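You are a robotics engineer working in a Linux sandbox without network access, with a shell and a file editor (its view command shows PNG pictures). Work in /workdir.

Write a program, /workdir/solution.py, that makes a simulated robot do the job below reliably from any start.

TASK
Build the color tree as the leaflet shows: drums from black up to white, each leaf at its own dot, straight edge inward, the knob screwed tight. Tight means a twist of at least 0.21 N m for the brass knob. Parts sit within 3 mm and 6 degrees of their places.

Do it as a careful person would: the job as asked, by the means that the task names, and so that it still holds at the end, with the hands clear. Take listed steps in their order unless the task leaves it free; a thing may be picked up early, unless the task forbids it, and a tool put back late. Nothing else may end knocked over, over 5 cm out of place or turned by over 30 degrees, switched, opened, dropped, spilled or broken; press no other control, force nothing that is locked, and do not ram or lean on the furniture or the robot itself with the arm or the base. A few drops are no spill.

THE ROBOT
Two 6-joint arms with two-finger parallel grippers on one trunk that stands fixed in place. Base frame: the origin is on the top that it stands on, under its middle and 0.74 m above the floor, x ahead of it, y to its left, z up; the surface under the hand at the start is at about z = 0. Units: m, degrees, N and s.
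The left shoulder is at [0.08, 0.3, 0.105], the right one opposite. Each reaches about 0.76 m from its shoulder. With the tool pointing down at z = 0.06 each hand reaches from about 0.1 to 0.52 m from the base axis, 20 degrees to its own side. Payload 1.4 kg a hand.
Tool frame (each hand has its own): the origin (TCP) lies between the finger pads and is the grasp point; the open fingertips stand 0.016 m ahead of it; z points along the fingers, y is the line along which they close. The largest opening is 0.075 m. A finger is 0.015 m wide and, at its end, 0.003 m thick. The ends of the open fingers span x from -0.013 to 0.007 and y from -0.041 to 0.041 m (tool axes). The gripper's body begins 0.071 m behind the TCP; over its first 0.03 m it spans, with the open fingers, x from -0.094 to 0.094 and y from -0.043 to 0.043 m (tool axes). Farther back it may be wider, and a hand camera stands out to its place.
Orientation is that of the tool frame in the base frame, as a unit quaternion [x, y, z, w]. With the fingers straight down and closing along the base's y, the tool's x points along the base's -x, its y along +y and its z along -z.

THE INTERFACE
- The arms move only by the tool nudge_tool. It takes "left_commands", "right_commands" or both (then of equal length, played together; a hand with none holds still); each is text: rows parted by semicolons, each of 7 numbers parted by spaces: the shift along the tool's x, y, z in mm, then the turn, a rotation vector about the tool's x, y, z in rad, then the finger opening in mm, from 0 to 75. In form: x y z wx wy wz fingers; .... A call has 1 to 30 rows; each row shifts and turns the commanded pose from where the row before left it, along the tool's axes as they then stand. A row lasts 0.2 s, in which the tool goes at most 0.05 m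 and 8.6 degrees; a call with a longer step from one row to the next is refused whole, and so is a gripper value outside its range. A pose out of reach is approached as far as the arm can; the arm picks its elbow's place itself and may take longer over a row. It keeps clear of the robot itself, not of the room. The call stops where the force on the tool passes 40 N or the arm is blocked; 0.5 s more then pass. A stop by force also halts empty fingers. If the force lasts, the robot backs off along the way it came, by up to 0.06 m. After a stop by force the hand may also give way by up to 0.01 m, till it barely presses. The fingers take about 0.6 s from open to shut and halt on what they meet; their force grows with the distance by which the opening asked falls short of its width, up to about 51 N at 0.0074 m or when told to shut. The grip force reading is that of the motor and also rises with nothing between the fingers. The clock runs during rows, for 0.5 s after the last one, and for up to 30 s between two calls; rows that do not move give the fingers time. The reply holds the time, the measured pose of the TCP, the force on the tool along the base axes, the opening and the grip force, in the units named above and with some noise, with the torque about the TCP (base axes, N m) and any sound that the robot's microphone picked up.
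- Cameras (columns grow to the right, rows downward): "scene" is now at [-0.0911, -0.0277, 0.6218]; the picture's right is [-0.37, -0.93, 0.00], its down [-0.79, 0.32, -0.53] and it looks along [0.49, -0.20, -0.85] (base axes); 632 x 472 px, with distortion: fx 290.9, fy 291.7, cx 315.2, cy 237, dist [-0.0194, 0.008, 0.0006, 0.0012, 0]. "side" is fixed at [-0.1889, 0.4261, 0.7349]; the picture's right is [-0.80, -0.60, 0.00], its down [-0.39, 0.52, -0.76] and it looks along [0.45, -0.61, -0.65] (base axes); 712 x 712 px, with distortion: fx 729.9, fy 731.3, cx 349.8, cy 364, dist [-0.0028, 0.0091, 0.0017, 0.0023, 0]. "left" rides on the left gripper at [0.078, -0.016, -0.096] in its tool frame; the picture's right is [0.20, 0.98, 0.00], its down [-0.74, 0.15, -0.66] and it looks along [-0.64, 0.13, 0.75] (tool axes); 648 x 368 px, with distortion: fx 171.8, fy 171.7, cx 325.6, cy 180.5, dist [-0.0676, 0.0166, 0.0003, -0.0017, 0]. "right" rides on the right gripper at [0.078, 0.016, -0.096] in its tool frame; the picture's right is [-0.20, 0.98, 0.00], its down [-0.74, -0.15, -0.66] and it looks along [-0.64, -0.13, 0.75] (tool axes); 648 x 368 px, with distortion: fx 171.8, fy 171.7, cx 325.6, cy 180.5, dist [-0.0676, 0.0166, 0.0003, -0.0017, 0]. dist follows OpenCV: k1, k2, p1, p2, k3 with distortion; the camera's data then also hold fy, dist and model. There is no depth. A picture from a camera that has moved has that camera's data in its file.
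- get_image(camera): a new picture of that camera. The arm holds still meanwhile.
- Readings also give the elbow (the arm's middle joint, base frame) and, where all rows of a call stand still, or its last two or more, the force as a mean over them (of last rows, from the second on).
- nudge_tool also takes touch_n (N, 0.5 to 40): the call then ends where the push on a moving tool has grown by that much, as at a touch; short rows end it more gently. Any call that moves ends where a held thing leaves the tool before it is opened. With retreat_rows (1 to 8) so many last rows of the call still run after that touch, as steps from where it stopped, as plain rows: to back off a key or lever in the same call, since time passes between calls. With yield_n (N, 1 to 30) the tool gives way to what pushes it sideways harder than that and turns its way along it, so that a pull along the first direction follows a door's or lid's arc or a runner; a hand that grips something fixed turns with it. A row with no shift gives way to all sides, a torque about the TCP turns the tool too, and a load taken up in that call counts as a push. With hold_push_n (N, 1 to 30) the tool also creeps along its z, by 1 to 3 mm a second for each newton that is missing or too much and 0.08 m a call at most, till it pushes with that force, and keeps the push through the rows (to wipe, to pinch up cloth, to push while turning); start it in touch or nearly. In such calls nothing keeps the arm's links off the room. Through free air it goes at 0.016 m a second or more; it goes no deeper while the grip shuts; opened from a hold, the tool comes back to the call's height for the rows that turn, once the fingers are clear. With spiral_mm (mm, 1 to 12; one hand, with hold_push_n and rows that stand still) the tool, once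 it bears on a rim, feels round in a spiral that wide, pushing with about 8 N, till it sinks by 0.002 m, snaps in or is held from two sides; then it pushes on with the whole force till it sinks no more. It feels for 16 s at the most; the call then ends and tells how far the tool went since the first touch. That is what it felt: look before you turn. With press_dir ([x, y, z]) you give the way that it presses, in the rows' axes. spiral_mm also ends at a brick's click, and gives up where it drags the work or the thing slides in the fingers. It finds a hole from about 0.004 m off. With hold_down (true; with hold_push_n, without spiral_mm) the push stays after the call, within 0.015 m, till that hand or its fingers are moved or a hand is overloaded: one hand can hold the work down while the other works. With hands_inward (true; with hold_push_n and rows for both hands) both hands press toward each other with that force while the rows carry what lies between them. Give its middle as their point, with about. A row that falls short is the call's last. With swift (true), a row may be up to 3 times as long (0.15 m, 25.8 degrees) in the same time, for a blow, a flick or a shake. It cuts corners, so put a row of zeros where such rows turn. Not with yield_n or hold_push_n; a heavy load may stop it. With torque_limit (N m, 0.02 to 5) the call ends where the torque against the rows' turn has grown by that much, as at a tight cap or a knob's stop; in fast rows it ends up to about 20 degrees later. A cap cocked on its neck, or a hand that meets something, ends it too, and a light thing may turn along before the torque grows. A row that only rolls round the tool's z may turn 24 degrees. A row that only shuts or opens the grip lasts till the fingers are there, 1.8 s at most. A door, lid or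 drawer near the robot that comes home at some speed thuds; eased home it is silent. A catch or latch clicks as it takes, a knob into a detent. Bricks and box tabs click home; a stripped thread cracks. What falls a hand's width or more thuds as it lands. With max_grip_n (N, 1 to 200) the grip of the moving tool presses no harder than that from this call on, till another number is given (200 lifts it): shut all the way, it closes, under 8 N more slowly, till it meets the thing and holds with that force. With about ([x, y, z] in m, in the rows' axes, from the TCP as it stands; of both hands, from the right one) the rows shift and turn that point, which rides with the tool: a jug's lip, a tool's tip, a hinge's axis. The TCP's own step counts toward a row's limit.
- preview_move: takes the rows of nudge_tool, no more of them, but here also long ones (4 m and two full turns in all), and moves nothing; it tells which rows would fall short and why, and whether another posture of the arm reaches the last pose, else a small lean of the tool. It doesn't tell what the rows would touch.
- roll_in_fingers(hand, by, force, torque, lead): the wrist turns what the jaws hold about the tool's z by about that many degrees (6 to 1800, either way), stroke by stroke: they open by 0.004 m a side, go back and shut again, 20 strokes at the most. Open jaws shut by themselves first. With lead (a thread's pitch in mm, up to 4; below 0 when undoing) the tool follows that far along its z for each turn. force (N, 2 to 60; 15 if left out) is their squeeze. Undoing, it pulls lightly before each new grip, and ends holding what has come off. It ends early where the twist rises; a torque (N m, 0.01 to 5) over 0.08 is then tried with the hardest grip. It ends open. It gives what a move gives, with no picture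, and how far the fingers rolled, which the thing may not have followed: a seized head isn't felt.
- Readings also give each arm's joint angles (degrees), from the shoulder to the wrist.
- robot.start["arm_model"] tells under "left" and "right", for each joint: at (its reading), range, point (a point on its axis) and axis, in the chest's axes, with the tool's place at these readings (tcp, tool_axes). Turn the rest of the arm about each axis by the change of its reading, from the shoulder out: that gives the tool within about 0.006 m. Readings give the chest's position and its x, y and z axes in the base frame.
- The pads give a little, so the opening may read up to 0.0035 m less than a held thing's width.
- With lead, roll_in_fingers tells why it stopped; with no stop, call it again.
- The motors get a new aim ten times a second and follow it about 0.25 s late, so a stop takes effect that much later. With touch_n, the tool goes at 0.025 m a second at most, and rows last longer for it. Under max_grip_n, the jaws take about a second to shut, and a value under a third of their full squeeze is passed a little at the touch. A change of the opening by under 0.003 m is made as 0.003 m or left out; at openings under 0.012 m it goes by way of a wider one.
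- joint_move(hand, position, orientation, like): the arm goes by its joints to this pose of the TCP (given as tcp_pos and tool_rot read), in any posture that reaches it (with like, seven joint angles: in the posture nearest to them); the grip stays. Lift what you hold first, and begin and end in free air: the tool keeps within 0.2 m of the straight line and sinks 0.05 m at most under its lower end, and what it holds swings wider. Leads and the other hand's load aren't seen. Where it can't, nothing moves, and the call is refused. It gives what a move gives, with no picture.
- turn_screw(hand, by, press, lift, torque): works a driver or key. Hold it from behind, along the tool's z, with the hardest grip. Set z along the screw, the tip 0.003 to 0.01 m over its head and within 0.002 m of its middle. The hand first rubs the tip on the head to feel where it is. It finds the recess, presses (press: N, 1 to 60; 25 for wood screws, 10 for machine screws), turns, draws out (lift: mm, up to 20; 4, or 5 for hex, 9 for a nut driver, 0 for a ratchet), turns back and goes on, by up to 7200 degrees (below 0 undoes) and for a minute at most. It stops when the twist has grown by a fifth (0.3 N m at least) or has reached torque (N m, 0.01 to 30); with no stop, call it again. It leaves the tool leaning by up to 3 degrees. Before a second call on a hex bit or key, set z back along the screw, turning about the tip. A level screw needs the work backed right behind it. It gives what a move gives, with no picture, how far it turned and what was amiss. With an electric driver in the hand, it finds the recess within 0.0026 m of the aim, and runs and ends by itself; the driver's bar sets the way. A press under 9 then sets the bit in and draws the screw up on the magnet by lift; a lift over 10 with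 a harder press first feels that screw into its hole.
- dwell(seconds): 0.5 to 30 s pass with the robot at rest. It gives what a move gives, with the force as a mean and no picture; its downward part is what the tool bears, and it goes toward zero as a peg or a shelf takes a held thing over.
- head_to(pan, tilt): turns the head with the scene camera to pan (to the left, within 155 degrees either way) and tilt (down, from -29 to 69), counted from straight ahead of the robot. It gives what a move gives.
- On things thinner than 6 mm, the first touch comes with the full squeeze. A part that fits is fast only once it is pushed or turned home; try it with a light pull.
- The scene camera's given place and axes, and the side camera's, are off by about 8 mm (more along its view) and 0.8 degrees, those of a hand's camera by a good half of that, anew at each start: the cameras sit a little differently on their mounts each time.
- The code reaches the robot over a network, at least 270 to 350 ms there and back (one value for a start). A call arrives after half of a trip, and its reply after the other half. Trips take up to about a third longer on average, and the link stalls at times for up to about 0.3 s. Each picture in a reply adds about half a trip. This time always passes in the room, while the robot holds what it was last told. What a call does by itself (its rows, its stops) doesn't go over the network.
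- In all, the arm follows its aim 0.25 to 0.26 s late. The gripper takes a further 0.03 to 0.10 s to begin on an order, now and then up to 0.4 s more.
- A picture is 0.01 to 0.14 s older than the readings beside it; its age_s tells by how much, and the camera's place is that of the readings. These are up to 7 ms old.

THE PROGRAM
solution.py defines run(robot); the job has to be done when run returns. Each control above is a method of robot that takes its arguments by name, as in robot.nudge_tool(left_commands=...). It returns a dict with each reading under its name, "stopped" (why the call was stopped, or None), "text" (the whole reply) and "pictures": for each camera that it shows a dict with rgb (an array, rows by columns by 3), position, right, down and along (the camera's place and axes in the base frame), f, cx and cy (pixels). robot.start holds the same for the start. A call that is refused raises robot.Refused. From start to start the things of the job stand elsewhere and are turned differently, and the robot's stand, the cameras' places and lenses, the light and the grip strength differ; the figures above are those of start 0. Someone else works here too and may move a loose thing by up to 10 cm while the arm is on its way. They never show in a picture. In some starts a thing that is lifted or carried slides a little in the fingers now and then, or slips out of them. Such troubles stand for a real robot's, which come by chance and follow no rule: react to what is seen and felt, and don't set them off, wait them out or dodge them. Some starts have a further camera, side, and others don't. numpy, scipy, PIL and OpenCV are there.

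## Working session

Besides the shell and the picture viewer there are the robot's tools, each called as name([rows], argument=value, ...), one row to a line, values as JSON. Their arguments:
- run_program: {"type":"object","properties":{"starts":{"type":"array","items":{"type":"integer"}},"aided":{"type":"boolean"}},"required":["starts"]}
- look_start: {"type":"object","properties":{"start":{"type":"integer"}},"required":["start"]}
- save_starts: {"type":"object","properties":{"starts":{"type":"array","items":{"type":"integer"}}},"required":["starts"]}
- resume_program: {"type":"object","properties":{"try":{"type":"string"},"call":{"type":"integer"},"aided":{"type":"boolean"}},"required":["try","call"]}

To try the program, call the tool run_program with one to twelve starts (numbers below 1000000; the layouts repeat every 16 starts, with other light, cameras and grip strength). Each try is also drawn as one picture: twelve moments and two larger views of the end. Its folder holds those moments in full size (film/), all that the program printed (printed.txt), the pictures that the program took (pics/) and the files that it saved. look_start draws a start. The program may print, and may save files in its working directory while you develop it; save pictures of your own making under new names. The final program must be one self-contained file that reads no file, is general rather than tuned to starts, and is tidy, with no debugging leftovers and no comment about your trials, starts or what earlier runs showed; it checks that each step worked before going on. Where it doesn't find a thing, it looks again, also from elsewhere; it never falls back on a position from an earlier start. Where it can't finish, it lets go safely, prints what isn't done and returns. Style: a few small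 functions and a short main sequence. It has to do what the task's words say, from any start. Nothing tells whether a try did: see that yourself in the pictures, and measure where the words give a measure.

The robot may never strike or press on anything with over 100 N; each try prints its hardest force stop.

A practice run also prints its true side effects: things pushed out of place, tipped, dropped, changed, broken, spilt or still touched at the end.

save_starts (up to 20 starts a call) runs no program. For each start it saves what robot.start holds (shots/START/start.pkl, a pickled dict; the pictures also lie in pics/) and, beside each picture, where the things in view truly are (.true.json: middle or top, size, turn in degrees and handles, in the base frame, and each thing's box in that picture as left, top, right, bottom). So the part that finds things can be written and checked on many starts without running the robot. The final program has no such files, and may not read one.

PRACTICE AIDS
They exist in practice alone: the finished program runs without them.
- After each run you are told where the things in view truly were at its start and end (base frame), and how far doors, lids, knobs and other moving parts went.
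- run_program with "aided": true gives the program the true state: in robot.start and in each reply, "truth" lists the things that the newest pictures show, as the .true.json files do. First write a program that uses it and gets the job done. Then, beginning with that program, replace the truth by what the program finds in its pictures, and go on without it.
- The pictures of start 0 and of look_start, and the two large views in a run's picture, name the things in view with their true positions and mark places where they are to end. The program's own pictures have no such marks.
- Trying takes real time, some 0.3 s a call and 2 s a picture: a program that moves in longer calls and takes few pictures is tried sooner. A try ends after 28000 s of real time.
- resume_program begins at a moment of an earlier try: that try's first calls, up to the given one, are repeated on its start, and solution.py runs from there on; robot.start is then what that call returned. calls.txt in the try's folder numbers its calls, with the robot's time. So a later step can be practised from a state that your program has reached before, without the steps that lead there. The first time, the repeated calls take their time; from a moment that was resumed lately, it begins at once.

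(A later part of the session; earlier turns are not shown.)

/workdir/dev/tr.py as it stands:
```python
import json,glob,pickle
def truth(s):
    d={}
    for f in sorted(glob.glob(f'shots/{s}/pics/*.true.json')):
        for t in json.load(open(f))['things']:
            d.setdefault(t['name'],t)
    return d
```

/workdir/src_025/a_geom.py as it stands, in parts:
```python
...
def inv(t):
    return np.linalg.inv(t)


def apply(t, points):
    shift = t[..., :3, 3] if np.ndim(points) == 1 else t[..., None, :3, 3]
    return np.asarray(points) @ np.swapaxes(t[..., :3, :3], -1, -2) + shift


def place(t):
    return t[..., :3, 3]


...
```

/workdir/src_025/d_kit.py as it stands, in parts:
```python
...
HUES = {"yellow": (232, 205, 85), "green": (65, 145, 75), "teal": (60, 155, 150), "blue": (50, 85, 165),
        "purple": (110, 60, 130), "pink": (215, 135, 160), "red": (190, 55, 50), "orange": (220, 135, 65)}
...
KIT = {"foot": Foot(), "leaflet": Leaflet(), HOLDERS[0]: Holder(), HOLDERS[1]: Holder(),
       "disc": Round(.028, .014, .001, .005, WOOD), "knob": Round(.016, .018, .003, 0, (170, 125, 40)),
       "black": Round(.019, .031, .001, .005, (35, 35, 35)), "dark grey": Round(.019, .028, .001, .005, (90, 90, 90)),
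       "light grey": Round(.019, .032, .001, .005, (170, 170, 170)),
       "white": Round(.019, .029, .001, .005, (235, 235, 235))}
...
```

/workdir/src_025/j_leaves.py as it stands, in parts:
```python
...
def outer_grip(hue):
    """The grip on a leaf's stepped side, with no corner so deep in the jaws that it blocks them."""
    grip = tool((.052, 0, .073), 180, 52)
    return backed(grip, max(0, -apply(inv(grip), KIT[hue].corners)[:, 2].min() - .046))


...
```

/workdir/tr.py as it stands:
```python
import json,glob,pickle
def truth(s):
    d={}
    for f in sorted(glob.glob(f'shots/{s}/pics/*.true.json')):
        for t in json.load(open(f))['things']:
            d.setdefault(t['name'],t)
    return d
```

```bash
cd /workdir
for r in 77 72 64 75 70; do echo == $r; grep -E "\] (step|twist|probe|tight)" runs/025_start$r/log.txt | tail -22 | cut -c1-130; done
```

```text
== 77
[1871s c710] step -0.010 [0.3 0.7 1.6] 30.400
[1874s c712] twist 88.676 1955.094 False
[1887s c715] step 0.050 [-0.3  1.8  1.9] 30.400
[1890s c717] twist 87.958 2043.052 False
[1899s c720] step 0.060 [0.9 0.8 2.8] 30.700
[1901s c721] step 0.060 [1.5 0.2 3.4] 30.700
[1902s c722] step 0.040 [1.3 1.3 3.1] 30.700
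[1904s c723] step 0.040 [0.2 1.2 3.5] 30.700
[1905s c724] step 0.040 [0.4 1.6 2.8] 30.700
[1906s c725] step 0.050 [-1.2  0.1  0.1] 30.400
[1908s c726] step 0.080 [-0.4 -0.9 -0.1] 30.400
[1909s c727] step 0.090 [ 0.8 -1.9 -0.4] 30.400
[1911s c728] step 0.130 [0.5 0.3 0.4] 30.400
[1914s c730] twist 87.940 2130.992 False
[1923s c733] step 0.260 [ 0.8 -0.6  1.6] 30.400
[1925s c734] step 0.370 [2.1 0.6 2.9] 30.400
[1928s c736] twist 17.173 2148.165 True
[1933s c737] tight 2148.165 0.000
[1933s c738] probe [0.179, -0.068, 0.169, 168.0, 0] [0.179, -0.068, 0.087, -165.0, 0]
[1948s c748] probe [0.23, 0.28, 0.31, 0.15, 0.46] [0.179, -0.068, 0.169, 168.0, 0] [0.179, -0.068, 0.087, -165.0, 0]
[1968s c761] probe [0.2, 0.25, 0.24, 0.24, 0.24, 0.45, 0.51, 0.56] [0.179, -0.068, 0.169, 163.0, 0] [0.179, -0.068, 0.087, -165.0,
[1987s c774] probe [0.41, 0.29, 0.27, 0.24, 0.3, 0.34, 0.43, 0.52] [0.179, -0.068, 0.169, 163.0, 0] [0.179, -0.068, 0.087, -165.0,
== 72
[1874s c748] step -0.010 [-0.1  0.  -1.2] 30.400
[1877s c750] twist 89.070 1966.525 False
[1889s c753] step 0.030 [ 1.6 -0.2 -0.7] 30.400
[1892s c755] twist 89.248 2055.773 False
[1901s c758] step 0.070 [-0.2 -0.1  0.1] 30.400
[1902s c759] step 0.020 [2.3 0.9 1.6] 30.400
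[1904s c760] step 0.050 [0.6 1.5 2.2] 30.400
[1905s c761] step 0.020 [2.1 1.5 1.9] 30.400
[1906s c762] step 0.040 [ 1.6 -0.2  0.2] 30.400
[1908s c763] step 0.040 [ 0.6 -0.4 -1. ] 30.400
[1909s c764] step 0.070 [ 0.4 -0.5  0.3] 30.400
[1911s c765] step 0.060 [1.  0.2 0.2] 30.400
[1912s c766] step 0.030 [-0.4  0.  -0.4] 30.400
[1915s c768] twist 88.839 2144.612 False
[1924s c771] step 0.180 [0.4 1.2 1.5] 30.600
[1925s c772] step 0.360 [2.3 0.9 2.5] 30.600
[1928s c774] twist 17.007 2161.619 True
[1934s c775] tight 2161.619 -0.010
[1934s c776] probe [0.245, -0.096, 0.169, -146.0, 0] [0.245, -0.096, 0.087, -76.0, 0]
[1951s c788] probe [0.19, 0.22, 0.07, 0.2, 0.37, 0.45, 0.52] [0.245, -0.096, 0.169, -151.0, 0] [0.245, -0.096, 0.087, -76.0, 0]
[1969s c801] probe [0.3, 0.37, 0.32, 0.22, 0.08, 0.24, 0.46, 0.54] [0.244, -0.096, 0.169, -153.0, 0] [0.244, -0.096, 0.087, -76.0,
[1987s c814] probe [0.34, 0.37, 0.34, 0.26, 0.17, 0.19, 0.37, 0.52] [0.244, -0.096, 0.169, -153.0, 0] [0.244, -0.096, 0.087, -76.0
== 64
[1921s c748] step 0.030 [1.1 0.3 1.7] 30.400
[1924s c750] twist 89.001 1956.689 False
[1936s c753] step 0.020 [-0.8  0.2  0.7] 30.200
[1940s c755] twist 88.734 2045.423 False
[1949s c758] step 0.020 [-0.1 -1.1  2.7] 30.700
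[1950s c759] step 0.050 [0.7 0.5 2.1] 30.700
[1952s c760] step 0.060 [0.4 0.5 3. ] 30.700
[1953s c761] step 0.080 [-0.1 -0.3  1.7] 30.700
[1954s c762] step 0.040 [-0.4 -0.3  3.1] 30.700
[1956s c763] step 0.060 [-1.6  0.1 -0.4] 30.700
[1957s c764] step 0.060 [-2.3 -0.9 -0.1] 30.700
[1959s c765] step 0.070 [ 0.5 -0.5  0.5] 30.700
[1960s c766] step 0.090 [-0.7 -0.6  0.1] 30.700
[1963s c768] twist 88.304 2133.728 False
[1972s c771] step 0.230 [ 2.1 -0.9  2.3] 30.400
[1974s c772] step 0.520 [ 2.4 -0.6  2.2] 30.400
[1977s c774] twist 16.520 2150.248 True
[1982s c775] tight 2150.248 0.050
[1982s c776] probe [0.277, -0.171, 0.169, -103.0, 0] [0.277, -0.171, 0.087, -161.0, 0]
[1999s c787] probe [0.2, 0.22, 0.07, 0.21, 0.43, 0.47] [0.277, -0.171, 0.169, -103.0, 0] [0.277, -0.171, 0.087, -161.0, 0]
[2016s c799] probe [0.25, 0.19, 0.14, 0.15, 0.36, 0.47, 0.67] [0.277, -0.171, 0.169, -104.0, 0] [0.277, -0.171, 0.087, -161.0, 0]
[2035s c812] probe [0.24, 0.25, 0.11, 0.0, 0.23, 0.44, 0.52, 0.72] [0.277, -0.171, 0.169, -106.0, 0] [0.277, -0.171, 0.087, -161.0
== 75
[1791s c700] twist 89.024 1868.062 False
[1803s c703] step 0.040 [1.8 0.1 0.7] 30.200
[1806s c705] twist 88.831 1956.892 False
[1818s c708] step 0.070 [-0.4  0.6  0. ] 30.200
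[1821s c710] twist 88.803 2045.696 False
[1830s c713] step 0.060 [0.5 0.2 2.6] 30.200
[1832s c714] step 0.040 [-0.2 -0.7  2.4] 30.200
[1833s c715] step 0.060 [2.8 1.5 3.5] 30.200
[1834s c716] step 0.060 [1.6 1.6 3.6] 30.200
[1836s c717] step 0.080 [ 1.4 -0.1  2. ] 30.200
[1837s c718] step 0.110 [ 0.   0.7 -0.1] 30.200
[1839s c719] step 0.100 [-0.4 -1.8 -0.2] 30.200
[1840s c720] step 0.070 [ 0.6  0.7 -0.5] 30.200
[1842s c721] step 0.240 [ 1.5 -2.6  0.8] 30.200
[1844s c723] twist 88.556 2134.251 False
[1854s c726] step 0.480 [ 2.9 -0.5  4.5] 30.600
[1856s c728] twist 7.956 2142.207 True
[1862s c729] tight 2142.207 -0.010
[1862s c730] probe [0.372, -0.012, 0.169, 11.0, 0] [0.372, -0.012, 0.087, -132.0, 0]
[1871s c736] probe [0.48] [0.372, -0.012, 0.169, 11.0, 0] [0.372, -0.012, 0.087, -132.0, 0]
[1887s c747] probe [0.29, 0.33, 0.41, 0.51, 0.53, 0.58] [0.372, -0.012, 0.169, 1.0, 0] [0.372, -0.012, 0.087, -132.0, 0]
[1905s c759] probe [0.24, 0.18, 0.18, 0.47, 0.54, 0.63, 0.66] [0.372, -0.012, 0.169, -1.0, 0] [0.372, -0.012, 0.087, -132.0, 0]
== 70
[1771s c693] twist 89.035 1953.659 False
[1783s c696] step 0.100 [ 1.6 -0.6  0.2] 30.400
[1786s c698] twist 88.447 2042.106 False
[1795s c701] step 0.080 [-0.1  0.   3.3] 30.400
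[1796s c702] step 0.050 [1.9 0.7 2. ] 30.200
[1798s c703] step 0.050 [ 2.  -0.8  2.9] 30.200
[1799s c704] step 0.020 [ 0.6 -0.7  2.6] 30.200
[1800s c705] step 0.060 [1.9 0.7 1. ] 30.200
[1802s c706] step 0.060 [1.  0.5 0.5] 30.200
[1803s c707] step 0.080 [0.2 1.  0.3] 30.200
[1805s c708] step 0.070 [ 0.2 -1.2 -0.4] 30.200
[1806s c709] step 0.100 [-0.2 -0.3 -0.3] 30.200
[1809s c711] twist 88.481 2130.587 False
[1818s c714] step 0.090 [1.4 0.3 3.4] 30.400
[1820s c715] step 0.230 [ 1.  -0.1  3. ] 30.400
[1821s c716] step 0.470 [ 2.4 -0.6  2.6] 30.400
[1824s c718] twist 26.808 2157.394 True
[1829s c719] tight 2157.394 0.000
[1829s c720] probe [0.401, -0.012, 0.169, -133.0, 0] [0.401, -0.012, 0.087, -102.0, 0]
[1840s c727] probe [0.3, 0.47] [0.401, -0.012, 0.169, -136.0, 0] [0.401, -0.012, 0.087, -102.0, 0]
[1850s c734] probe [0.42, 0.59] [0.401, -0.012, 0.169, -138.0, 0] [0.401, -0.012, 0.087, -103.0, 0]
[1861s c741] probe [0.41, 0.81] [0.401, -0.012, 0.169, -139.0, 0] [0.401, -0.012, 0.087, -103.0, 0]
```

```bash
cd /workdir && sel(){ awk -v a=$2 -v b=$3 '{ if (match($0,/ c[0-9]+\]/)) { n=substr($0,RSTART+2,RLENGTH-3)+0; if(n>=a&&n<=b) print } }' runs/025_start$1/log.txt | grep -v barred | cut -c1-${4:-190}; }; declare -f sel > dev/sel.sh; sel 70 542 560; echo; sel 72 576 590;  echo; sel 72 606 622
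```

```text
[1330s c542]      left at [228. 360. 380.] err [-1.7 -1.3 -1. ] 0.4 F [0.1 1.3 1. ] M [-0.04, 0.04, 0.0] w 0.068 0.100
[1330s c542] carry knob 1.052 right -35 -42.042
[1330s c542] aside knob ('right', -42, np.int64(-35))
[1339s c543]      right at [ 167. -360.   68.] err [-0.   1.5 -0.8] 0.7 F [-1.5  0.3  0.2] M [-0.02, -0.03, 0.04] w 0.052 0.100
[1339s c544]   fit #404 190 r knob 0.47/46  inn [10.1  1.  -0.3  0.   0.  -0. ]  vs truth [-4.5  2.7 -0.3]  tilt 0
[1339s c544] expect knob 0.473
[1342s c545]      right at [ 151. -338.   39.] err [ 0.3  0.5 -0.3] 0.2 F [ 0.5  0.2 -0.6] M [-0.02, -0.04, -0.01] w 0.052 0.000
[1342s c546]   fit #405 191 r knob 0.61/40  inn [ 0.2 -0.2 -0.4  0.   0.   0. ]  vs truth [-4.1  2.6 -0.4]  tilt 0
[1342s c546] expect knob 0.608
[1346s c547]      right at [ 141. -329.   20.] err [ 0.5 -0.5  0.9] 0.2 F [-0.5  1.   0.2] M [0.02, -0.01, 0.0] w 0.052 0.100
[1346s c548]   fit #406 192 r knob 0.53/40  inn [-0.1 -0.3  0.   0.  -0.   0. ]  vs truth [-3.8  2.5  0.1]  tilt 0
[1346s c548] expect knob 0.533
[1349s c549]      right at [ 141. -329.   20.] err [ 0.3 -0.1  0.3] 0.1 F [0.  0.6 0.6] M [0.0, 0.01, 0.04] w 0.030 57.100
[1349s c549] grip knob 0.030 [ 0.  -0.  -1.  -0.  -0.   0.2]
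[1349s c550]   fit #407 193 r knob 0.63/18  inn [-0.1  0.   0.3 -0.   0.   0. ]  vs truth [-2.9  2.5 -0.4]  tilt 0
[1351s c551]      right at [ 158. -342.   61.] err [ 2.   0.8 -7.3] 0.5 F [ 0.2  1.  -2.7] M [-0.03, -0.06, -0.04] w 0.030 56.800
[1357s c552]      right at [ 170. -152.   67.] err [-4.6 -5.1 10.9] 10.3 F [-0.4 -1.1  1.1] M [0.01, -0.04, -0.02] w 0.000 43.100
[1357s c552]   ! right [] stopped in row 24 (right hand): the held thing left the tool; the comm
[1357s c552] TROUBLE the knob slipped out of the fingers
[1357s c553]   find knob 0.23 next -0.43 [ 198. -146.    0.] -155.000
[1357s c553]   fit #408 194 r knob 0.56/23  inn [ 1.4 -2.7 -0.  -0.   0.   0. ]  vs truth [-2.4  2.8 -0. ]  tilt 0
[1364s c554]      right at [ 234. -362.  379.] err [ 4.1 -0.6 -2.1] 0.6 F [ 0.   0.9 -1.4] M [0.0, -0.02, -0.04] w 0.000 42.700
[1364s c554] carry knob 1.149 left 25 -133.019
[1371s c555]      left at [ 209. -131.   75.] err [-3.  -1.8  3.7] 0.9 F [-1.   1.5  0.3] M [0.02, 0.01, 0.0] w 0.052 0.100
[1374s c556]      left at [ 212. -134.   77.] err [-3.1 -4.1  0.7] 0.6 F [ 0.6 -0.3 -0.1] M [0.0, 0.05, -0.01] w 0.052 0.100
[1374s c557]   fit #409 195 l knob 0.47/48  inn [ 0.3  4.5 -0.4  0.   0.   0. ]  vs truth [-0.6 -1.5 -0.4]  tilt 0
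[1374s c557] expect knob 0.466
[1378s c558]      left at [ 206. -144.   44.] err [-1.2  0.1 -0.7] 0.3 F [ 0.7 -0.7 -0.4] M [0.0, -0.01, 0.02] w 0.052 0.100
[1378s c559]   fit #410 196 l knob 0.46/48  inn [ 0.3  1.   0.1  0.  -0.  -0. ]  vs truth [-0.7 -1.6  0. ]  tilt 0
[1378s c559] expect knob 0.458
[1381s c560]      left at [ 200. -153.   24.] err [-0.2 -0.2  1.3] 0.3 F [0.2 0.1 0.3] M [-0.01, 0.01, 0.01] w 0.052 0.100

[1411s c576]   fit #444 196 l disc 0.36/50  inn [-0.2  0.1 -0.1  0.  -0.   0. ]  vs truth [-2.   5.8 -0.1]  tilt 0
[1411s c576] expect disc 0.357
[1414s c577]      left at [194. 318.  20.] err [0.6 0.2 0.2] 0.1 F [-0.2  0.1 -0.1] M [0.01, 0.0, 0.02] w 0.075 0.000
[1414s c578]   fit #445 197 l disc 0.42/50  inn [-0.   0.1 -0.4  0.   0.   0. ]  vs truth [-1.9  5.7 -0.4]  tilt 0
[1414s c578] expect disc 0.420
[1416s c579]      left at [194. 318.  20.] err [ 0.3 -0.   0.1] 0.0 F [-1.4  0.3  0.2] M [0.03, -0.06, 0.04] w 0.054 52.600
[1416s c579] grip disc 0.054 [-0.4 -0.2 -0.5  0.  -0.1  0. ]
[1416s c580]   fit #446 198 l disc 0.42/39  inn [-0.3 -0.2 -0.6  0.4 -0.1  0. ]  vs truth [-1.9  5.7 -0.6]  tilt 0
[1419s c581]      left at [203. 324.  70.] err [-0.3 -2.  -3.5] 0.5 F [-0.1  0.4 -0.9] M [-0.04, -0.04, -0.02] w 0.000 40.400
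[1419s c581]   ! left [] stopped in row 4 (left hand): the held thing left the tool; the comman
[1419s c581] TROUBLE the disc slipped out of the fingers
[1419s c582]   find disc 0.10 next -0.27 [198. 325.   0.] -121.000
[1419s c582]   fit #447 199 l disc 0.37/40  inn [-2.5 -2.6 -0.1  0.  -0.  -0. ]  vs truth [-3.   6.4 -0.1]  tilt 0
[1423s c583]      left at [230. 360. 376.] err [ 0.5 -1.3 -5.9] 1.7 F [ 1.4  0.6 -0.6] M [-0.03, 0.05, -0.04] w 0.000 40.600
[1423s c583] carry disc 0.876 right 45 97.691
[1430s c584]      right at [291. 224. 126.] err [ 7.8 -5.7  6.5] 1.3 F [-1.8 -1.9  0.2] M [-0.05, 0.02, 0.0] w 0.075 0.100
[1434s c585]      right at [213. 274.  66.] err [ 6.1 -1.5  0.5] 0.5 F [-0.6 -0.1  0.4] M [0.0, -0.03, -0.05] w 0.075 0.300
[1434s c586]   fit #448 200 r disc 0.45/59  inn [-0.3  0.5  1.2 -0.2  0.1 -0. ]  vs truth [-2.3  6.2  1.2]  tilt 0
[1434s c586] expect disc 0.453
[1438s c587]      right at [206. 301.  44.] err [2.  0.5 1.9] 0.2 F [-0.2 -2.8 -1.4] M [0.06, 0.0, 0.02] w 0.075 0.000
[1438s c588]   fit #449 201 r disc 0.40/58  inn [ 1.   0.1  0.6 -0.3  0.1 -0. ]  vs truth [-2.9  5.4  0.6]  tilt 0
[1438s c588] expect disc 0.399
[1441s c589]      right at [202. 318.  30.] err [0.4 0.5 4.3] 0.3 F [-0.3 -3.7 -0.6] M [0.01, -0.02, -0.01] w 0.075 0.100
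[1441s c590]   fit #450 202 r disc 0.37/58  inn [ 0.9 -0.4 -0.1 -0.1 -0.2 -0. ]  vs truth [-3.7  4.9 -0.1]  tilt 0
[1441s c590] expect disc 0.370

[1482s c606]      right at [ 246. -463.   75.] err [ 1.   1.1 -1. ] 0.7 F [-0.2  0.5 -0.1] M [0.0, -0.05, 0.01] w 0.052 0.000
[1482s c607]   fit #473 207 r knob 0.31/49  inn [-3.2  0.2 -0.8 -0.1  0.   0. ]  vs truth [ 3.1  0.5 -0.8]  tilt 0
[1482s c607] expect knob 0.307
[1485s c608]      right at [ 238. -472.   42.] err [ 0.6  1.4 -0.6] 0.1 F [-0.6  0.1 -0.8] M [-0.01, 0.0, 0.04] w 0.052 0.000
[1485s c609]   fit #474 208 r knob 0.34/49  inn [-0.9  0.2 -1.1 -0.1  0.  -0. ]  vs truth [ 3.3  0.2 -1.1]  tilt 0
[1485s c609] expect knob 0.339
[1489s c610]      right at [ 230. -477.   18.] err [-0.2  1.2 -1.1] 0.4 F [-0.8  0.4 -0.4] M [-0.03, -0.01, -0.01] w 0.052 0.100
[1489s c611]   fit #475 209 r knob 0.41/49  inn [-0.5  0.2 -0.8  0.  -0.1 -0. ]  vs truth [ 3.7 -0.1 -0.8]  tilt 0
[1489s c611] expect knob 0.413
[1491s c612]      right at [ 230. -477.   18.] err [ 0.   0.5 -0.2] 0.1 F [-0.2  0.7  0.1] M [-0.03, 0.01, -0.02] w 0.031 51.700
[1491s c612] grip knob 0.031 [ 1.  -1.3  0.5  0.1  0.2  0.2]
[1491s c613]   fit #476 210 r knob 0.46/28  inn [ 1.2 -0.8 -0.6  0.  -0.   0. ]  vs truth [ 3.9  0.9 -0.2]  tilt 0
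[1493s c614]      right at [ 238. -472.   65.] err [-2.4 -0.3 -6.3] 1.2 F [-0.5 -0.7 -2.2] M [0.0, -0.05, -0.01] w 0.031 52.000
[1496s c615]      right at [ 302. -354.  135.] err [  54.9 -249.6  -88.4] 140.0 F [-0.9  0.5 -0.6] M [-0.02, 0.0, -0.03] w 0.000 40.100
[1496s c615]   ! right [] stopped in row 11 (right hand): the held thing left the tool; the comm
[1496s c615] TROUBLE the knob slipped out of the fingers
[1496s c616]   find knob 0.42 next -0.26 [ 309. -365.    0.] 89.000
[1496s c616]   fit #477 211 r knob 0.41/48  inn [ 0.7 -0.2 -0.4  0.   0.  -0. ]  vs truth [ 3.2  2.7 -0.4]  tilt 0
[1496s c616] carry knob 1.234 right 20 -114.465
[1501s c617]      right at [ 315. -346.   75.] err [-0.5  0.1 -1.2] 0.3 F [ 0.1 -0.3 -0.8] M [0.01, 0.0, -0.01] w 0.052 0.100
[1501s c618]   fit #478 212 r knob 0.31/48  inn [ 0.7 -1.2 -0.9 -0.  -0.   0. ]  vs truth [ 4.4  3.4 -0.9]  tilt 0
[1501s c618] expect knob 0.314
[1505s c619]      right at [ 311. -355.   43.] err [-0.1  0.8 -0.5] 0.2 F [ 0.9  0.2 -0.4] M [0.0, -0.05, -0.01] w 0.052 0.100
[1505s c620]   fit #479 213 r knob 0.31/48  inn [-0.7 -0.  -1.  -0.1 -0.1 -0. ]  vs truth [ 4.3  2.8 -1.1]  tilt 0
[1505s c620] expect knob 0.307
[1508s c621]      right at [ 308. -364.   20.] err [ 0.2 -0.6  0.7] 0.2 F [-0.2  0.9 -0.5] M [0.03, 0.04, -0.01] w 0.052 0.100
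[1508s c622]   fit #480 214 r knob 0.38/48  inn [-0.2 -0.3 -1.3  0.  -0.1 -0. ]  vs truth [ 4.8  2.9 -1.4]  tilt 0
[1508s c622] expect knob 0.376
```

```bash
cd /workdir && . dev/sel.sh; for r in 72 67 70; do echo "== 023 $r"; grep -E "TROUBLE|aside|carry (disc|knob)" runs/023_start$r/log.txt | head -12 | cut -c1-120; done; echo; sel 67 636 680 170 | grep -v "expect"; sel 67 120 142 170| grep -v "expect"
```

```text
== 023 72
[86s c26] TROUBLE the foot is not where it was
[1440s c593] carry disc 0.770 right 45 108.285
[1456s c599] TROUBLE the right arm cannot get there
[1472s c605] carry disc 2.376 left -25 19.313
[1472s c605] aside disc ('left', 19, np.int64(-25))
[1509s c621] carry disc 1.306 right 20 41.586
[1553s c641] carry knob 1.203 right 20 -146.174
[2273s c883] TROUBLE the knob does not get tight
[2945s c1105] TROUBLE the knob does not get tight
[3066s c1147] TROUBLE the foot is not where it was
[3212s c1199] TROUBLE the foot is not where it was
[3263s c1219] TROUBLE the foot is not where it was
== 023 67
[209s c72] aside dark grey ('left', -78, np.int64(10))
[255s c90] TROUBLE the dark grey drum is not where it was
[966s c373] TROUBLE no arm can set the purple leaf
[971s c375] TROUBLE no arm can set the purple leaf
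[971s c375] TROUBLE no arm can set the purple leaf
[971s c375] TROUBLE no arm can set the purple leaf
[971s c375] TROUBLE no arm can set the purple leaf
[971s c375] TROUBLE no arm can set the purple leaf
== 023 70
[742s c297] TROUBLE the fingers missed the purple leaf
[1356s c545] carry disc 1.199 left 30 -40.373
[1407s c566] aside knob None
[1407s c566] TROUBLE no arm reaches the knob
[1407s c566] aside knob None
[1407s c566] TROUBLE no arm reaches the knob
[1407s c566] aside knob None
[1407s c566] TROUBLE no arm reaches the knob
[1407s c566] aside knob None
[1407s c566] TROUBLE no arm reaches the knob
[1407s c566] aside knob None
[1407s c566] TROUBLE no arm reaches the knob

[1622s c636]      left at [262. -48. 173.] err [ 0.8 -0.6 -3.1] 0.6 F [ 2.2 -0.7  0.8] M [-0.02, 0.03, -0.02] w 0.068 0.100
[1623s c637]      left at [262. -48. 224.] err [ 0.1 -0.3  1.9] 0.8 F [-1.8  2.3 -2.4] M [-0.04, -0.01, 0.0] w 0.068 0.100
[1623s c638]   fit #461 217 l disc 0.35/54  inn [ 0.1 -0.5 -1.9  0.1  0.  -0. ]  vs truth [ 4.5  7.9 -1.9]  tilt 0
[1629s c639]      left at [229. 359. 380.] err [-0.3 -2.7 -1.9] 1.1 F [0.  0.4 1. ] M [0.01, 0.06, -0.04] w 0.068 0.100
[1629s c639] carry knob 2.640 right -15 41.090
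[1629s c639] aside knob ('right', 41, np.int64(-15))
[1635s c640]      right at [ 164. -352.   81.] err [ 0.7  1.1 -1.3] 0.4 F [ 0.2  0.  -0.5] M [-0.02, -0.02, 0.04] w 0.052 0.000
[1635s c641]   fit #462 218 r knob 0.43/45  inn [19.5 -4.   0.1 -0.   0.   0.2]  vs truth [17.   0.3  0.1]  tilt 0
[1639s c642]      right at [ 155. -339.   50.] err [0.3 1.6 0.5] 0.5 F [ 1.1  0.3 -0.3] M [-0.03, -0.02, 0.02] w 0.052 0.100
[1639s c643]   fit #463 219 r knob 0.44/46  inn [ 0.1 -1.3 -0.7 -0.   0.   0. ]  vs truth [17.9  0.4 -0.6]  tilt 0
[1641s c644]      right at [ 154. -340.   39.] err [ 3.9  3.9 14.2] 0.2 F [ 0.5  0.9 -0.2] M [-0.04, -0.01, -0.04] w 0.052 0.100
[1641s c644] TROUBLE the right arm cannot get there
[1643s c645]      right at [ 154. -340.   39.] err [-0.1 -0.1 -0.3] 0.3 F [0.4 0.  2. ] M [0.02, -0.01, 0.04] w 0.067 0.100
[1644s c646]      right at [ 163. -337.   81.] err [-1.8 -4.3 -6.3] 0.8 F [-0.1 -0.1 -0.9] M [0.02, 0.01, 0.0] w 0.067 0.100
[1644s c646] carry knob 2.174 right -25 -40.779
[1644s c646] aside knob ('right', -41, np.int64(-25))
[1651s c647]      right at [ 178. -359.   81.] err [-1.  -2.1 -2. ] 0.2 F [-0.4 -1.  -0.1] M [0.03, -0.01, 0.03] w 0.052 0.000
[1651s c648]   fit #464 220 r knob 0.61/40  inn [ 0.7 -0.8 -0.7  0.   0.  -0. ]  vs truth [18.3  1.2 -0.7]  tilt 0
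[1655s c649]      right at [ 167. -346.   50.] err [-1.   0.1 -0.4] 0.4 F [ 0.4  0.3 -0.9] M [-0.03, 0.02, 0.02] w 0.052 0.200
[1655s c650]   fit #465 221 r knob 0.49/40  inn [-0.5 -0.1 -0.6  0.   0.   0. ]  vs truth [18.5  0.6 -0.6]  tilt 0
[1659s c651]      right at [ 160. -339.   29.] err [-0.4  0.3  0.8] 0.0 F [-0.4  0.   0.9] M [0.0, -0.02, -0.01] w 0.052 0.100
[1659s c652]   fit #466 222 r knob 0.36/45  inn [-0.2 -0.9 -0.7  0.   0.  -0. ]  vs truth [19.4  0.8 -0.7]  tilt 0
[1661s c653]      right at [ 160. -339.   29.] err [-0.1 -0.   0.3] 0.2 F [-0.5  0.8 -1.2] M [0.02, 0.03, 0.01] w 0.031 53.200
[1661s c653] grip knob 0.031 [ 1.1 -0.6 -0.7 -0.1  0.   0.2]
[1661s c654]   fit #467 223 r knob 0.36/26  inn [ 0.7 -0.4 -0.4 -0.1  0.2  0. ]  vs truth [20.5  1.4 -0.6]  tilt 0
[1663s c655]      right at [ 174. -349.   75.] err [ 2.1  0.8 -5.1] 0.3 F [ 0.2  0.7 -1.4] M [0.0, -0.03, -0.03] w 0.031 52.800
[1668s c656]      right at [ 194. -349.   62.] err [ 0.1 -1.8 -3.1] 0.7 F [ 0.6 -0.9 -1.6] M [0.02, 0.0, 0.01] w 0.031 52.600
[1671s c657]      right at [ 190. -331.   27.] err [ 0.9 -0.5 -1.6] 0.4 F [ 0.4 -0.2 -0.3] M [-0.01, -0.02, -0.02] w 0.031 53.000
[1673s c658]      right at [ 190. -331.   27.] err [ 0.4  0.1 -0.5] 0.1 F [0.3 0.4 0.4] M [-0.01, -0.03, 0.04] w 0.050 0.200
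[1674s c659]      right at [ 197. -352.   81.] err [-0.5  3.4 -0.3] 1.1 F [ 0.4  0.3 -1. ] M [0.0, -0.04, -0.03] w 0.050 0.100
[1674s c660]   fit #468 224 r knob 0.52/40  inn [-1.6  0.4 -0.6  0.   0.1  0. ]  vs truth [18.2  2.5 -0.6]  tilt 0
[1674s c660] carry knob 1.203 right 20 -92.658
[1680s c661]      right at [ 185. -314.   76.] err [-1.2  2.1  1.9] 0.6 F [ 0.8 -0.5  0.9] M [0.0, -0.04, 0.0] w 0.050 0.000
[1680s c662]   fit #469 225 r knob 0.40/49  inn [-0.8 -0.6 -0.7 -0.  -0.1 -0. ]  vs truth [18.7  1.8 -0.7]  tilt 0
[1684s c663]      right at [ 185. -327.   42.] err [0.6 0.3 0.9] 0.2 F [ 0.  -0.7  0.6] M [-0.01, 0.02, 0.0] w 0.050 0.100
[1684s c664]   fit #470 226 r knob 0.41/48  inn [-0.5 -0.8 -0.9 -0.  -0.  -0. ]  vs truth [19.4  1.4 -1. ]  tilt 0
[1688s c665]      right at [ 185. -335.   18.] err [0.5 0.1 0.9] 0.4 F [ 0.6 -0.4  0.8] M [-0.01, 0.02, -0.02] w 0.050 0.000
[1688s c666]   fit #471 227 r knob 0.42/48  inn [ 0.  -0.6 -0.4  0.   0.1 -0. ]  vs truth [19.9  1.6 -0.4]  tilt 0
[1690s c667]      right at [ 184. -335.   18.] err [-0.1 -0.2  0.3] 0.3 F [ 0.3 -0.3 -0.2] M [-0.01, -0.01, 0.02] w 0.030 53.200
[1690s c667] grip knob 0.030 [-0.5  0.  -0.9 -0.2  0.1  0.4]
[1690s c668]   fit #472 228 r knob 0.55/28  inn [ 0.7 -0.   0.1  0.1  0.4  0. ]  vs truth [19.3  1.6 -0. ]  tilt 0
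[1692s c669]      right at [ 185. -326.   67.] err [-1.6 -0.8 -3.5] 0.5 F [-1.3 -1.8 -0.9] M [-0.04, 0.0, 0.02] w 0.000 40.600
[1692s c669]   ! right [] stopped in row 4 (right hand): the held thing left the tool; the comma
[1692s c669] TROUBLE the knob slipped out of the fingers
[1694s c670]      right at [ 186. -326.   67.] err [ 0.8 -0.2 -0.2] 0.0 F [ 0.2  0.  -0.2] M [0.01, -0.01, 0.0] w 0.015 0.200
[1696s c671]      right at [ 188. -314.  112.] err [-0.6 -2.1 -2.3] 0.5 F [-1.2  0.5 -0.6] M [-0.02, -0.01, 0.02] w 0.015 0.100
[1696s c672]   find knob 0.41 next -0.39 [ 195. -329.    0.] 77.000
[1696s c672]   fit #473 229 r knob 0.47/48  inn [-0.8 -0.8 -0.3  0.  -0.   0. ]  vs truth [16.6  1.  -0.3]  tilt 0
[1701s c673]      right at [ 230. -363.  376.] err [ 1.1 -1.4 -5.1] 1.4 F [ 0.4 -0.3  0.5] M [0.02, 0.0, -0.04] w 0.015 0.100
[1701s c673] carry knob 2.850 right -10 -52.408
[1701s c673] aside knob ('right', -52, np.int64(-10))
[1709s c674]      right at [ 189. -337.   81.] err [ 0.1  0.  -0.9] 0.4 F [-0.8  1.1 -0.6] M [0.05, -0.02, 0.0] w 0.052 0.000
[1709s c675]   fit #474 230 r knob 0.46/47  inn [ 1.9 -0.2 -0.5 -0.   0.  -0. ]  vs truth [17.2  2.9 -0.5]  tilt 0
[1713s c676]      right at [ 184. -329.   48.] err [-0.8  0.9  0.9] 0.2 F [ 0.4 -0.2  0.1] M [0.0, -0.01, 0.0] w 0.052 0.000
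[1713s c677]   fit #475 231 r knob 0.34/47  inn [-0.6 -0.9 -0.6 -0.   0.  -0. ]  vs truth [17.9  1.9 -0.6]  tilt 0
[1717s c678]      right at [ 184. -328.   22.] err [ 0.7 -0.1 -0.4] 0.2 F [ 0.1 -0.2  0.3] M [0.0, -0.04, -0.04] w 0.052 0.100
[1717s c679]   fit #476 232 r knob 0.33/48  inn [ 0.3 -0.6 -0.3  0.   0.   0. ]  vs truth [18.4  2.2 -0.3]  tilt 0
[1719s c680]      right at [ 184. -328.   22.] err [ 0.2 -0.3 -0.1] 0.2 F [ 0.  -0.2  0.5] M [-0.04, -0.02, -0.01] w 0.031 52.600
[1719s c680] grip knob 0.031 [-0.8  0.1  0.2  0.  -0.2  0.1]
[340s c120]      left at [  93. -138.   89.] err [1.  0.5 0.3] 0.3 F [ 0.7  0.  -0.3] M [0.06, 0.0, 0.0] w 0.059 0.000
[340s c121] twin light grey 0.509 0.348
[340s c121]   fit #57 44 l light grey 0.50/67  inn [ 0.8  3.4  0.8  0.1  0.  -0. ]  vs truth [ 6.  -2.1  0.8]  tilt 0
[344s c122]      left at [  86. -163.   62.] err [-1.  -1.4  0.6] 0.2 F [ 1.1 -0.3 -0.1] M [0.01, 0.05, 0.0] w 0.059 0.000
[344s c123] twin light grey 0.520 0.376
[344s c123]   fit #58 45 l light grey 0.52/67  inn [ 0.8  0.5  0.2  0.1 -0.1  0. ]  vs truth [ 5.6 -1.4  0.2]  tilt 0
[346s c124]      left at [  84. -168.   45.] err [0.6 7.7 4.4] 0.8 F [0.  2.7 0.5] M [0.03, 0.01, -0.03] w 0.059 0.100
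[346s c124] TROUBLE the left arm cannot get there
[348s c125]      left at [  85. -171.   47.] err [ 0.5 -2.6  1.5] 0.8 F [-0.1 -0.2 -0.1] M [0.02, -0.01, 0.0] w 0.074 0.100
[350s c126]      left at [  86. -150.   85.] err [-3.1 -8.8 -1.9] 1.1 F [-0.8 -1.8 -0.2] M [0.0, -0.02, 0.0] w 0.074 0.000
[357s c127]      left at [227. 360. 363.] err [-0.9 -0.3 -8.8] 0.8 F [ 0.5  0.  -1.4] M [0.07, -0.03, -0.02] w 0.074 0.000
[358s c128]      left at [225. 362. 371.] err [ -4.7   0.7 -10.4] 1.2 F [ 0.  -0.4 -1.1] M [-0.01, 0.02, -0.02] w 0.074 0.100
[358s c128] carry light grey 1.581 right -15 82.672
[358s c128] aside light grey ('right', 83, np.int64(-15))
[365s c129]      right at [ 107. -164.   93.] err [ 1.3 -0.1  0.8] 0.3 F [0.6 0.7 0.3] M [0.01, -0.01, -0.01] w 0.058 0.100
[365s c130] twin light grey 0.479 0.469
[365s c130]   fit #59 46 r light grey 0.47/62  inn [-4.2 -0.6 -0.6 -0.  -0.   0.1]  vs truth [ 9.4 -3.5 -0.6]  tilt 0
[369s c131]      right at [ 106. -173.   58.] err [-0.4  1.7  0.3] 0.3 F [0.1 0.1 0.3] M [0.04, -0.01, 0.03] w 0.058 0.000
[369s c132] twin light grey 0.316 0.323
[369s c132]   fit #60 47 r light grey 0.30/64  inn [ 0.8  0.  -0.6 -0.1  0.1  0. ]  vs truth [ 8.3 -2.4 -0.6]  tilt 0
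[373s c133]      right at [ 105. -180.   34.] err [-0.2  1.1  0.5] 0.4 F [ 0.2  0.4 -0.3] M [0.01, 0.01, -0.02] w 0.058 0.000
[373s c134]   fit #61 48 r light grey 0.38/62  inn [-0.9  0.   0.1 -0.1 -0.   0. ]  vs truth [ 8.9 -3.1  0.1]  tilt 0
[376s c135]      right at [ 104. -180.   34.] err [-0.3  0.3  0.2] 0.2 F [ 0.3 -0.5 -0.5] M [0.0, -0.01, -0.01] w 0.036 52.800
[376s c135] grip light grey 0.036 [-1.2  1.1 -0.7  0.2  0.3 -0. ]
[376s c136]   fit #62 49 r light grey 0.44/44  inn [ 0.9  0.6  0.1 -0.5  0.5  0. ]  vs truth [ 8.1 -2.7  0.3]  tilt 0
[378s c137]      right at [ 107. -172.   85.] err [ 1.1 -1.5 -2.8] 0.6 F [-0.8 -1.4 -1.7] M [0.01, -0.03, -0.02] w 0.036 52.600
[382s c138]      right at [ 149. -155.   73.] err [-0.  -0.  -0.6] 0.3 F [0.6 0.1 1. ] M [0.01, 0.01, 0.02] w 0.036 53.200
[386s c139]      right at [ 141. -161.   35.] err [0.2 0.2 0.2] 0.2 F [-0.9  0.2  0. ] M [-0.02, -0.01, 0.01] w 0.036 53.400
[386s c139]   ?  [ 141. -161.   35.]
[387s c140]      right at [ 141. -161.   35.] err [-0.1  0.1  0.1] 0.1 F [0.  0.5 0.2] M [0.03, -0.02, -0.01] w 0.056 0.100
[389s c141]      right at [ 151. -151.   90.] err [-2.5 -0.4 -3. ] 0.7 F [-0.2  0.9 -0.3] M [-0.01, 0.02, 0.01] w 0.056 0.100
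[389s c142]   fit #63 50 r light grey 0.49/62  inn [ 1.2 -0.7 -0.7  0.   0.1 -0. ]  vs truth [ 7.4 -1.7 -0.7]  tilt 0
```

```bash
cd /workdir && cat dev/t37.py | head -30; python3 dev/t37.py 025 2>&1 | head -60 | cut -c1-200
```

```text
from lib import *
import re
# how a held thing truly moved in the hand between looks by that hand's camera (believed tool, true thing)
for f in sorted(glob.glob(f'runs/{sys.argv[1]}*/views.pkl')):
    V=pickle.load(open(f,'rb'));out=[];prev={}
    L=open(f.replace('views.pkl','log.txt')).read().split('\n')
    for l in L:
        m=re.search(r'fit #(\d+) (\d+) ([lr]) ([a-z ]+) ([\d.]+)/(\d+) (BAD)? ?inn \[(.*?)\]',l)
        if not m: continue
        v=V[int(m[2])-1];name=m[4]
        if v['parent'].get(name)==v['camera']:
            inn=np.array(m[8].split(),float)
            if length(inn[:3])>2.6 or length(inn[3:])>3.5 or m[7]: out.append(f"#{m[1]} {name} {m[5]}{m[7] or ''} {inn.round().astype(int)}")
    print(f.split('/')[1][4:],'; '.join(out))
start64 
start67 #145 teal 0.47 [ 0  0 -3  0  0  0]; #183 green 0.46 [-2  0 -3  0  0  0]; #370 pink 0.37 [ 1  0 -3  0  0  0]
start68 
start69 
start70 
start71 #47 dark grey 0.38 [ 2 -1  2  0  2  0]
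start72 #182 green 0.34 [ 1  0 -3  0  0  0]; #231 yellow 0.14BAD [0 0 0 0 0 0]
start73 
start74 #37 black 0.16 [ 0  0 -4  1  0  0]; #39 black 0.14BAD [0 0 0 0 0 0]; #185 green 0.18BAD [-1  0  1  0  0  0]
start75 
start77 #99 green 0.33 [2 1 2 0 0 0]
start78 
```

```bash
cd /workdir && . dev/sel.sh; sel 69 277 300 200 | grep -v "expect" | grep -E -v "fit #[0-9]+ [0-9]+ . (foot|white|blue|teal|green|first|second|red|yellow)"; echo; sel 68 474 492 200 | grep -v "expect" | grep -E -v "fit #[0-9]+ [0-9]+ . (foot|white|blue|teal|green|first|second|pink|yellow|orange|purple)"
```

```text
[678s c277]   fit #202 97 l purple 0.43/61  inn [-0.1 -0.3 -0.1 -0.2 -0.2 -0.3]  vs truth [  2.1 -32.4 -11.2] [ -0.5 -23.3  -1.8] tilt 23
[686s c278]      right at [281. -23. 218.] err [ 0.7  0.4 -0.2] 0.2 F [-0.3 -0.5  0.3] M [-0.02, 0.0, -0.01] w 0.028 0.000
[686s c279]   fit #203 98 r purple 0.45/62  inn [-1.4  0.3  0.4 -0.3  0.8  0. ]  vs truth [  2.4 -30.5 -11.7] [ -1.  -22.4  -1.7] tilt 23
[689s c280]      right at [321. -29. 218.] err [ 0.2 -0.3  0.6] 0.3 F [0.4 1.1 1.1] M [0.0, 0.0, 0.0] w 0.028 0.100
[689s c281]   fit #204 99 r purple 0.36/75  inn [-0.3 -0.8  0.7  0.1  0.  -0. ]  vs truth [  1.3 -30.7 -11. ] [ -0.7 -22.8  -1.7] tilt 23
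[693s c282]      right at [322.  -2. 170.] err [-0.9  0.2  0.2] 0.1 F [-0.1  0.3 -0.2] M [-0.01, -0.03, -0.01] w 0.028 0.100
[693s c283]   fit #205 100 r purple 0.40/76  inn [-0.4 -0.4  0.1 -0.2  0.2  0.1]  vs truth [  1.4 -30.7 -11.4] [ -0.9 -22.5  -1.6] tilt 23
[697s c284]      right at [325.  10. 148.] err [ 0.  -2.3  4.4] 0.4 F [ 0.7 -0.8 -0.2] M [0.04, 0.03, 0.0] w 0.028 0.000
[697s c285]   fit #206 101 r purple 0.32/70  inn [-0.2 -1.   0.5 -0.   0.1  0.2]  vs truth [  1.  -30.4 -10.5] [ -0.7 -22.   -1.3] tilt 22
[697s c285] grip purple [ 1.1 -0.1 -7.3  0.1  0.1  0.5]
[700s c286]      right at [326.  13. 140.] err [ 0.7 -1.5 -2.3] 0.6 F [-1.6 -1.8 -2.2] M [0.07, -0.09, 0.01] w 0.028 0.900
[707s c287]      right at [326.  13. 140.] err [ 0.1 -0.1 -0.7] 0.3 F [-1.4 -1.1 -1.6] M [0.03, -0.07, -0.11] w 0.028 59.000
[707s c287] TROUBLE the fingers missed the purple leaf
[709s c288]      right at [326.  13. 140.] err [ 0.4 -0.3 -0.6] 0.3 F [-0.2 -1.3 -0.3] M [-0.01, 0.0, -0.01] w 0.043 0.000
[710s c289]      right at [323.  -8. 175.] err [-0.   3.6 -8.7] 0.6 F [-1.   0.4 -1.3] M [0.0, -0.03, -0.04] w 0.043 0.000
[710s c289] next purple right 0
[716s c290]      right at [ 232. -361.  382.] err [2.9 0.3 0.7] 0.8 F [-0.4  0.1  0.9] M [0.0, -0.01, -0.03] w 0.043 0.100
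[716s c290] meeting 180 1.000 0.011
[720s c291]      left at [300.  94. 153.] err [-0.2 -0.3 -1.1] 0.4 F [ 0.3 -0.8 -0.6] M [0.03, 0.02, 0.05] w 0.003 58.700
[720s c292]   fit #207 102 s purple 0.49/73  inn [-0.1  0.2 -0.5  0.2 -0.4 -0.1]  vs truth [  9.8 -29.7 -11.3] [ -0.3 -22.8  -1.4] tilt 23
[720s c293]   fit #208 103 l purple 0.46/61  inn [ 0.2 -0.2  0.  -0.  -0.1 -0.1]  vs truth [ 10.1 -30.  -10.7] [ -0.3 -23.   -1.3] tilt 23
[727s c294]      right at [271.   5. 201.] err [-0.   3.3 -1.3] 0.3 F [-0.5  0.2  0.1] M [0.01, 0.02, -0.01] w 0.028 0.100
[727s c295]   fit #209 104 r purple 0.45/64  inn [-1.3  0.2  0.4 -0.3  0.9  0. ]  vs truth [  9.7 -29.1 -11.2] [ -0.7 -21.9  -1.4] tilt 23
[731s c296]      right at [311.   7. 200.] err [-0.   0.6 -1.3] 0.1 F [-0.5 -0.1  0. ] M [0.01, -0.03, -0.01] w 0.028 0.100
[731s c297]   fit #210 105 r purple 0.42/75  inn [-0.  -0.1 -0.1  0.1  0.3 -0. ]  vs truth [  9.6 -30.  -11.3] [ -0.4 -22.   -1.4] tilt 23
[735s c298]      right at [306.  32. 153.] err [-0.9 -1.2 -0.6] 0.4 F [-0.3 -0.2 -1. ] M [0.03, 0.04, 0.01] w 0.028 0.100
[735s c299]   fit #211 106 r purple 0.46/76  inn [ 0.1  0.2  0.9 -0.3  0.1  0. ]  vs truth [  9.9 -29.5 -10.4] [ -0.8 -22.1  -1.4] tilt 23
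[738s c300]      right at [306.  47. 133.] err [ 1.4 -1.4  4.2] 0.5 F [-0.3  0.4  1. ] M [0.0, 0.0, 0.0] w 0.028 0.000

[1180s c474]      right at [190. -13. 166.] err [0.2 0.5 0.7] 0.5 F [ 0.5 -0.2 -1. ] M [0.02, -0.01, 0.02] w 0.028 0.000
[1180s c475]   fit #364 166 r red 0.37/67  inn [-1.7  0.3  0.5 -0.   0.4  0. ]  vs truth [-3.8 11.5  6.2] [0.1 6.8 1.2] tilt 7
[1184s c476]      right at [230. -10. 166.] err [ 1.3 -0.7 -0.6] 0.3 F [-0.7 -0.4  0.4] M [-0.02, -0.01, -0.04] w 0.028 0.100
[1184s c477]   fit #365 167 r red 0.39/78  inn [ 0.3 -0.   0.5 -0.   0.1  0.1]  vs truth [-3.9  9.8  6.1] [0.1 6.7 1.3] tilt 7
[1188s c478]      right at [224.  37. 139.] err [-1.3  1.1  0.7] 0.5 F [-0.1 -0.4 -0.4] M [-0.02, 0.0, 0.04] w 0.028 0.000
[1188s c479]   fit #366 168 r red 0.30/79  inn [-0.2  0.3  0.4 -0.1  0.3  0.2]  vs truth [-3.8 10.4  6.3] [-0.1  6.9  1.3] tilt 7
[1192s c480]      right at [223.  59. 119.] err [ 0.1 -2.  -3.5] 0.7 F [-0.2  0.5 -0.4] M [-0.02, 0.04, 0.02] w 0.028 0.100
[1192s c481]   fit #367 169 r red 0.29/70  inn [-0.3  0.6  0.5  0.   0.2 -0.1]  vs truth [-3.6 10.6  6.6] [0.  7.  1.1] tilt 7
[1192s c481] grip red [ 4.1 -0.  -0.3  0.1  0.7  0.4]
[1195s c482]      right at [222.  60. 119.] err [-1.1 -1.8 -3.4] 1.1 F [ 0.8  0.8 -0.4] M [-0.11, 0.06, 0.0] w 0.028 0.800
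[1202s c483]      right at [223.  59. 119.] err [ 0.1 -0.7 -1. ] 0.3 F [ 0.  -0.3 -1.5] M [-0.05, 0.07, -0.05] w 0.028 57.800
[1202s c483] TROUBLE the fingers missed the red leaf
[1204s c484]      right at [223.  59. 119.] err [ 0.2 -0.7 -0.9] 0.3 F [ 0.7  0.1 -0.2] M [0.01, 0.02, -0.01] w 0.043 0.000
[1205s c485]      right at [229.  23. 149.] err [3.1 5.1 3.3] 1.3 F [ 1.   1.3 -0.1] M [-0.02, 0.02, 0.01] w 0.043 0.000
[1205s c485] next red right 0
[1210s c486]      right at [ 228. -365.  379.] err [-1.4 -3.4 -2.4] 0.2 F [-0.2  0.8  0.8] M [-0.04, -0.02, -0.01] w 0.043 0.100
[1210s c486] meeting 144 1.000 0.012
[1214s c487]      left at [201.  63. 165.] err [ 0.4  1.2 -1.6] 0.3 F [-1.3  0.7 -0.6] M [-0.04, -0.01, 0.05] w 0.003 57.900
[1214s c488]   fit #368 170 s red 0.52/74  inn [-0.5  0.4 -1.9  0.1  0.1 -0.1]  vs truth [-2.1  6.4  1.9] [-0.   3.7  1.3] tilt 3
[1214s c489]   fit #369 171 l red 0.57/56  inn [ 0.6 -0.   1.  -0.1 -0.3 -0. ]  vs truth [-2.9  5.5  3.6] [-0.3  3.6  1.2] tilt 3
[1221s c490]      right at [173. -35. 155.] err [1.4 1.3 2. ] 0.9 F [-0.3 -0.3  0.8] M [-0.04, 0.03, 0.0] w 0.028 0.000
[1221s c491]   fit #370 172 r red 0.45/66  inn [-2.   0.3  2.2 -0.2  0.3  0.1]  vs truth [-3.7  7.6  5.8] [-0.3  3.9  1.4] tilt 3
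[1225s c492]      right at [213. -32. 157.] err [1.  0.5 1.1] 0.5 F [ 0.2 -0.1 -1. ] M [-0.02, -0.02, 0.0] w 0.028 0.100
```

```bash
cd /workdir && cat > dev/t50.py <<'E'
from lib import *
import matplotlib
E
cat > dev/t50.py <<'E'
from lib import *
im=np.full((420,8*200,3),255,np.uint8)
for k,h in enumerate(HUES):
    g=outer_grip(h);c=apply(inv(g),KIT[h].corners);i=np.argsort(c[:,2])[:2]
    print(h,place(g)*1000,'deepest',(c[i][:,[0,2]]*1000).round().tolist())
    P=lambda p:(np.c_[k*200+10+p[:,0]*1400,400-p[:,2]*2000*.7]).astype(np.int32)
    cv2.polylines(im,[P(KIT[h].corners)],True,(0,0,0),1)
    f=np.array([[6.7,0,16],[-4,0,16],[-9.8,0,12.5],[-37.8,0,-25.5],[-60,0,-56],[6.7,0,-56]])/1000
    cv2.polylines(im,[P(apply(g,f))],True,(0,0,255),1);cv2.putText(im,h,(k*200+10,100),0,.5,(0,0,0))
cv2.imwrite('v/a.png',im[80:])
E
python3 dev/t50.py; grep -h "fingers missed the .* leaf" runs/0[12]*/log.txt | cut -d']' -f2 | sort | uniq -c; for f in runs/025*/log.txt; do grep -A3 -E "\] grip (purple|red|yellow|orange|pink|green|blue|teal) " $f | awk '/\] grip/{h=$4} /at \[/{ if (match($0,/M \[[^]]*\]/)) {print h, substr($0,RSTART,RLENGTH), $(NF-1)} }' ; done | tr -d '[],' | awk '{m=sqrt($3*$3+$4*$4+$5*$5); if($6>0.02){n[$1]++; if(m>.1) b[$1]++}} END{for(h in n) print h,n[h],b[h]}'
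```

```text
yellow [64.25 -0.   82.57] deepest [[-27.0, -46.0], [-8.0, -32.0]]
green [52.  0. 73.] deepest [[10.0, -33.0], [-21.0, -31.0]]
teal [52.  0. 73.] deepest [[-21.0, -31.0], [-53.0, -28.0]]
blue [52.  0. 73.] deepest [[-53.0, -28.0], [29.0, -18.0]]
purple [52.  0. 73.] deepest [[-21.0, -31.0], [-53.0, -28.0]]
pink [52.89 -0.   73.7 ] deepest [[-8.0, -46.0], [-40.0, -44.0]]
red [52.  0. 73.] deepest [[10.0, -33.0], [-21.0, -31.0]]
orange [52.89 -0.   73.7 ] deepest [[-8.0, -46.0], [10.0, -32.0]]
      1     raise Trouble("the fingers missed the %s leaf" % hue)
      2  TROUBLE the fingers missed the purple leaf
      1  TROUBLE the fingers missed the red leaf
      1 <run_path>.Trouble: the fingers missed the yellow leaf
orange 24 
purple 28 10
red 31 11
yellow 27 
pink 24 4
teal 24 
blue 25 1
green 27 
```

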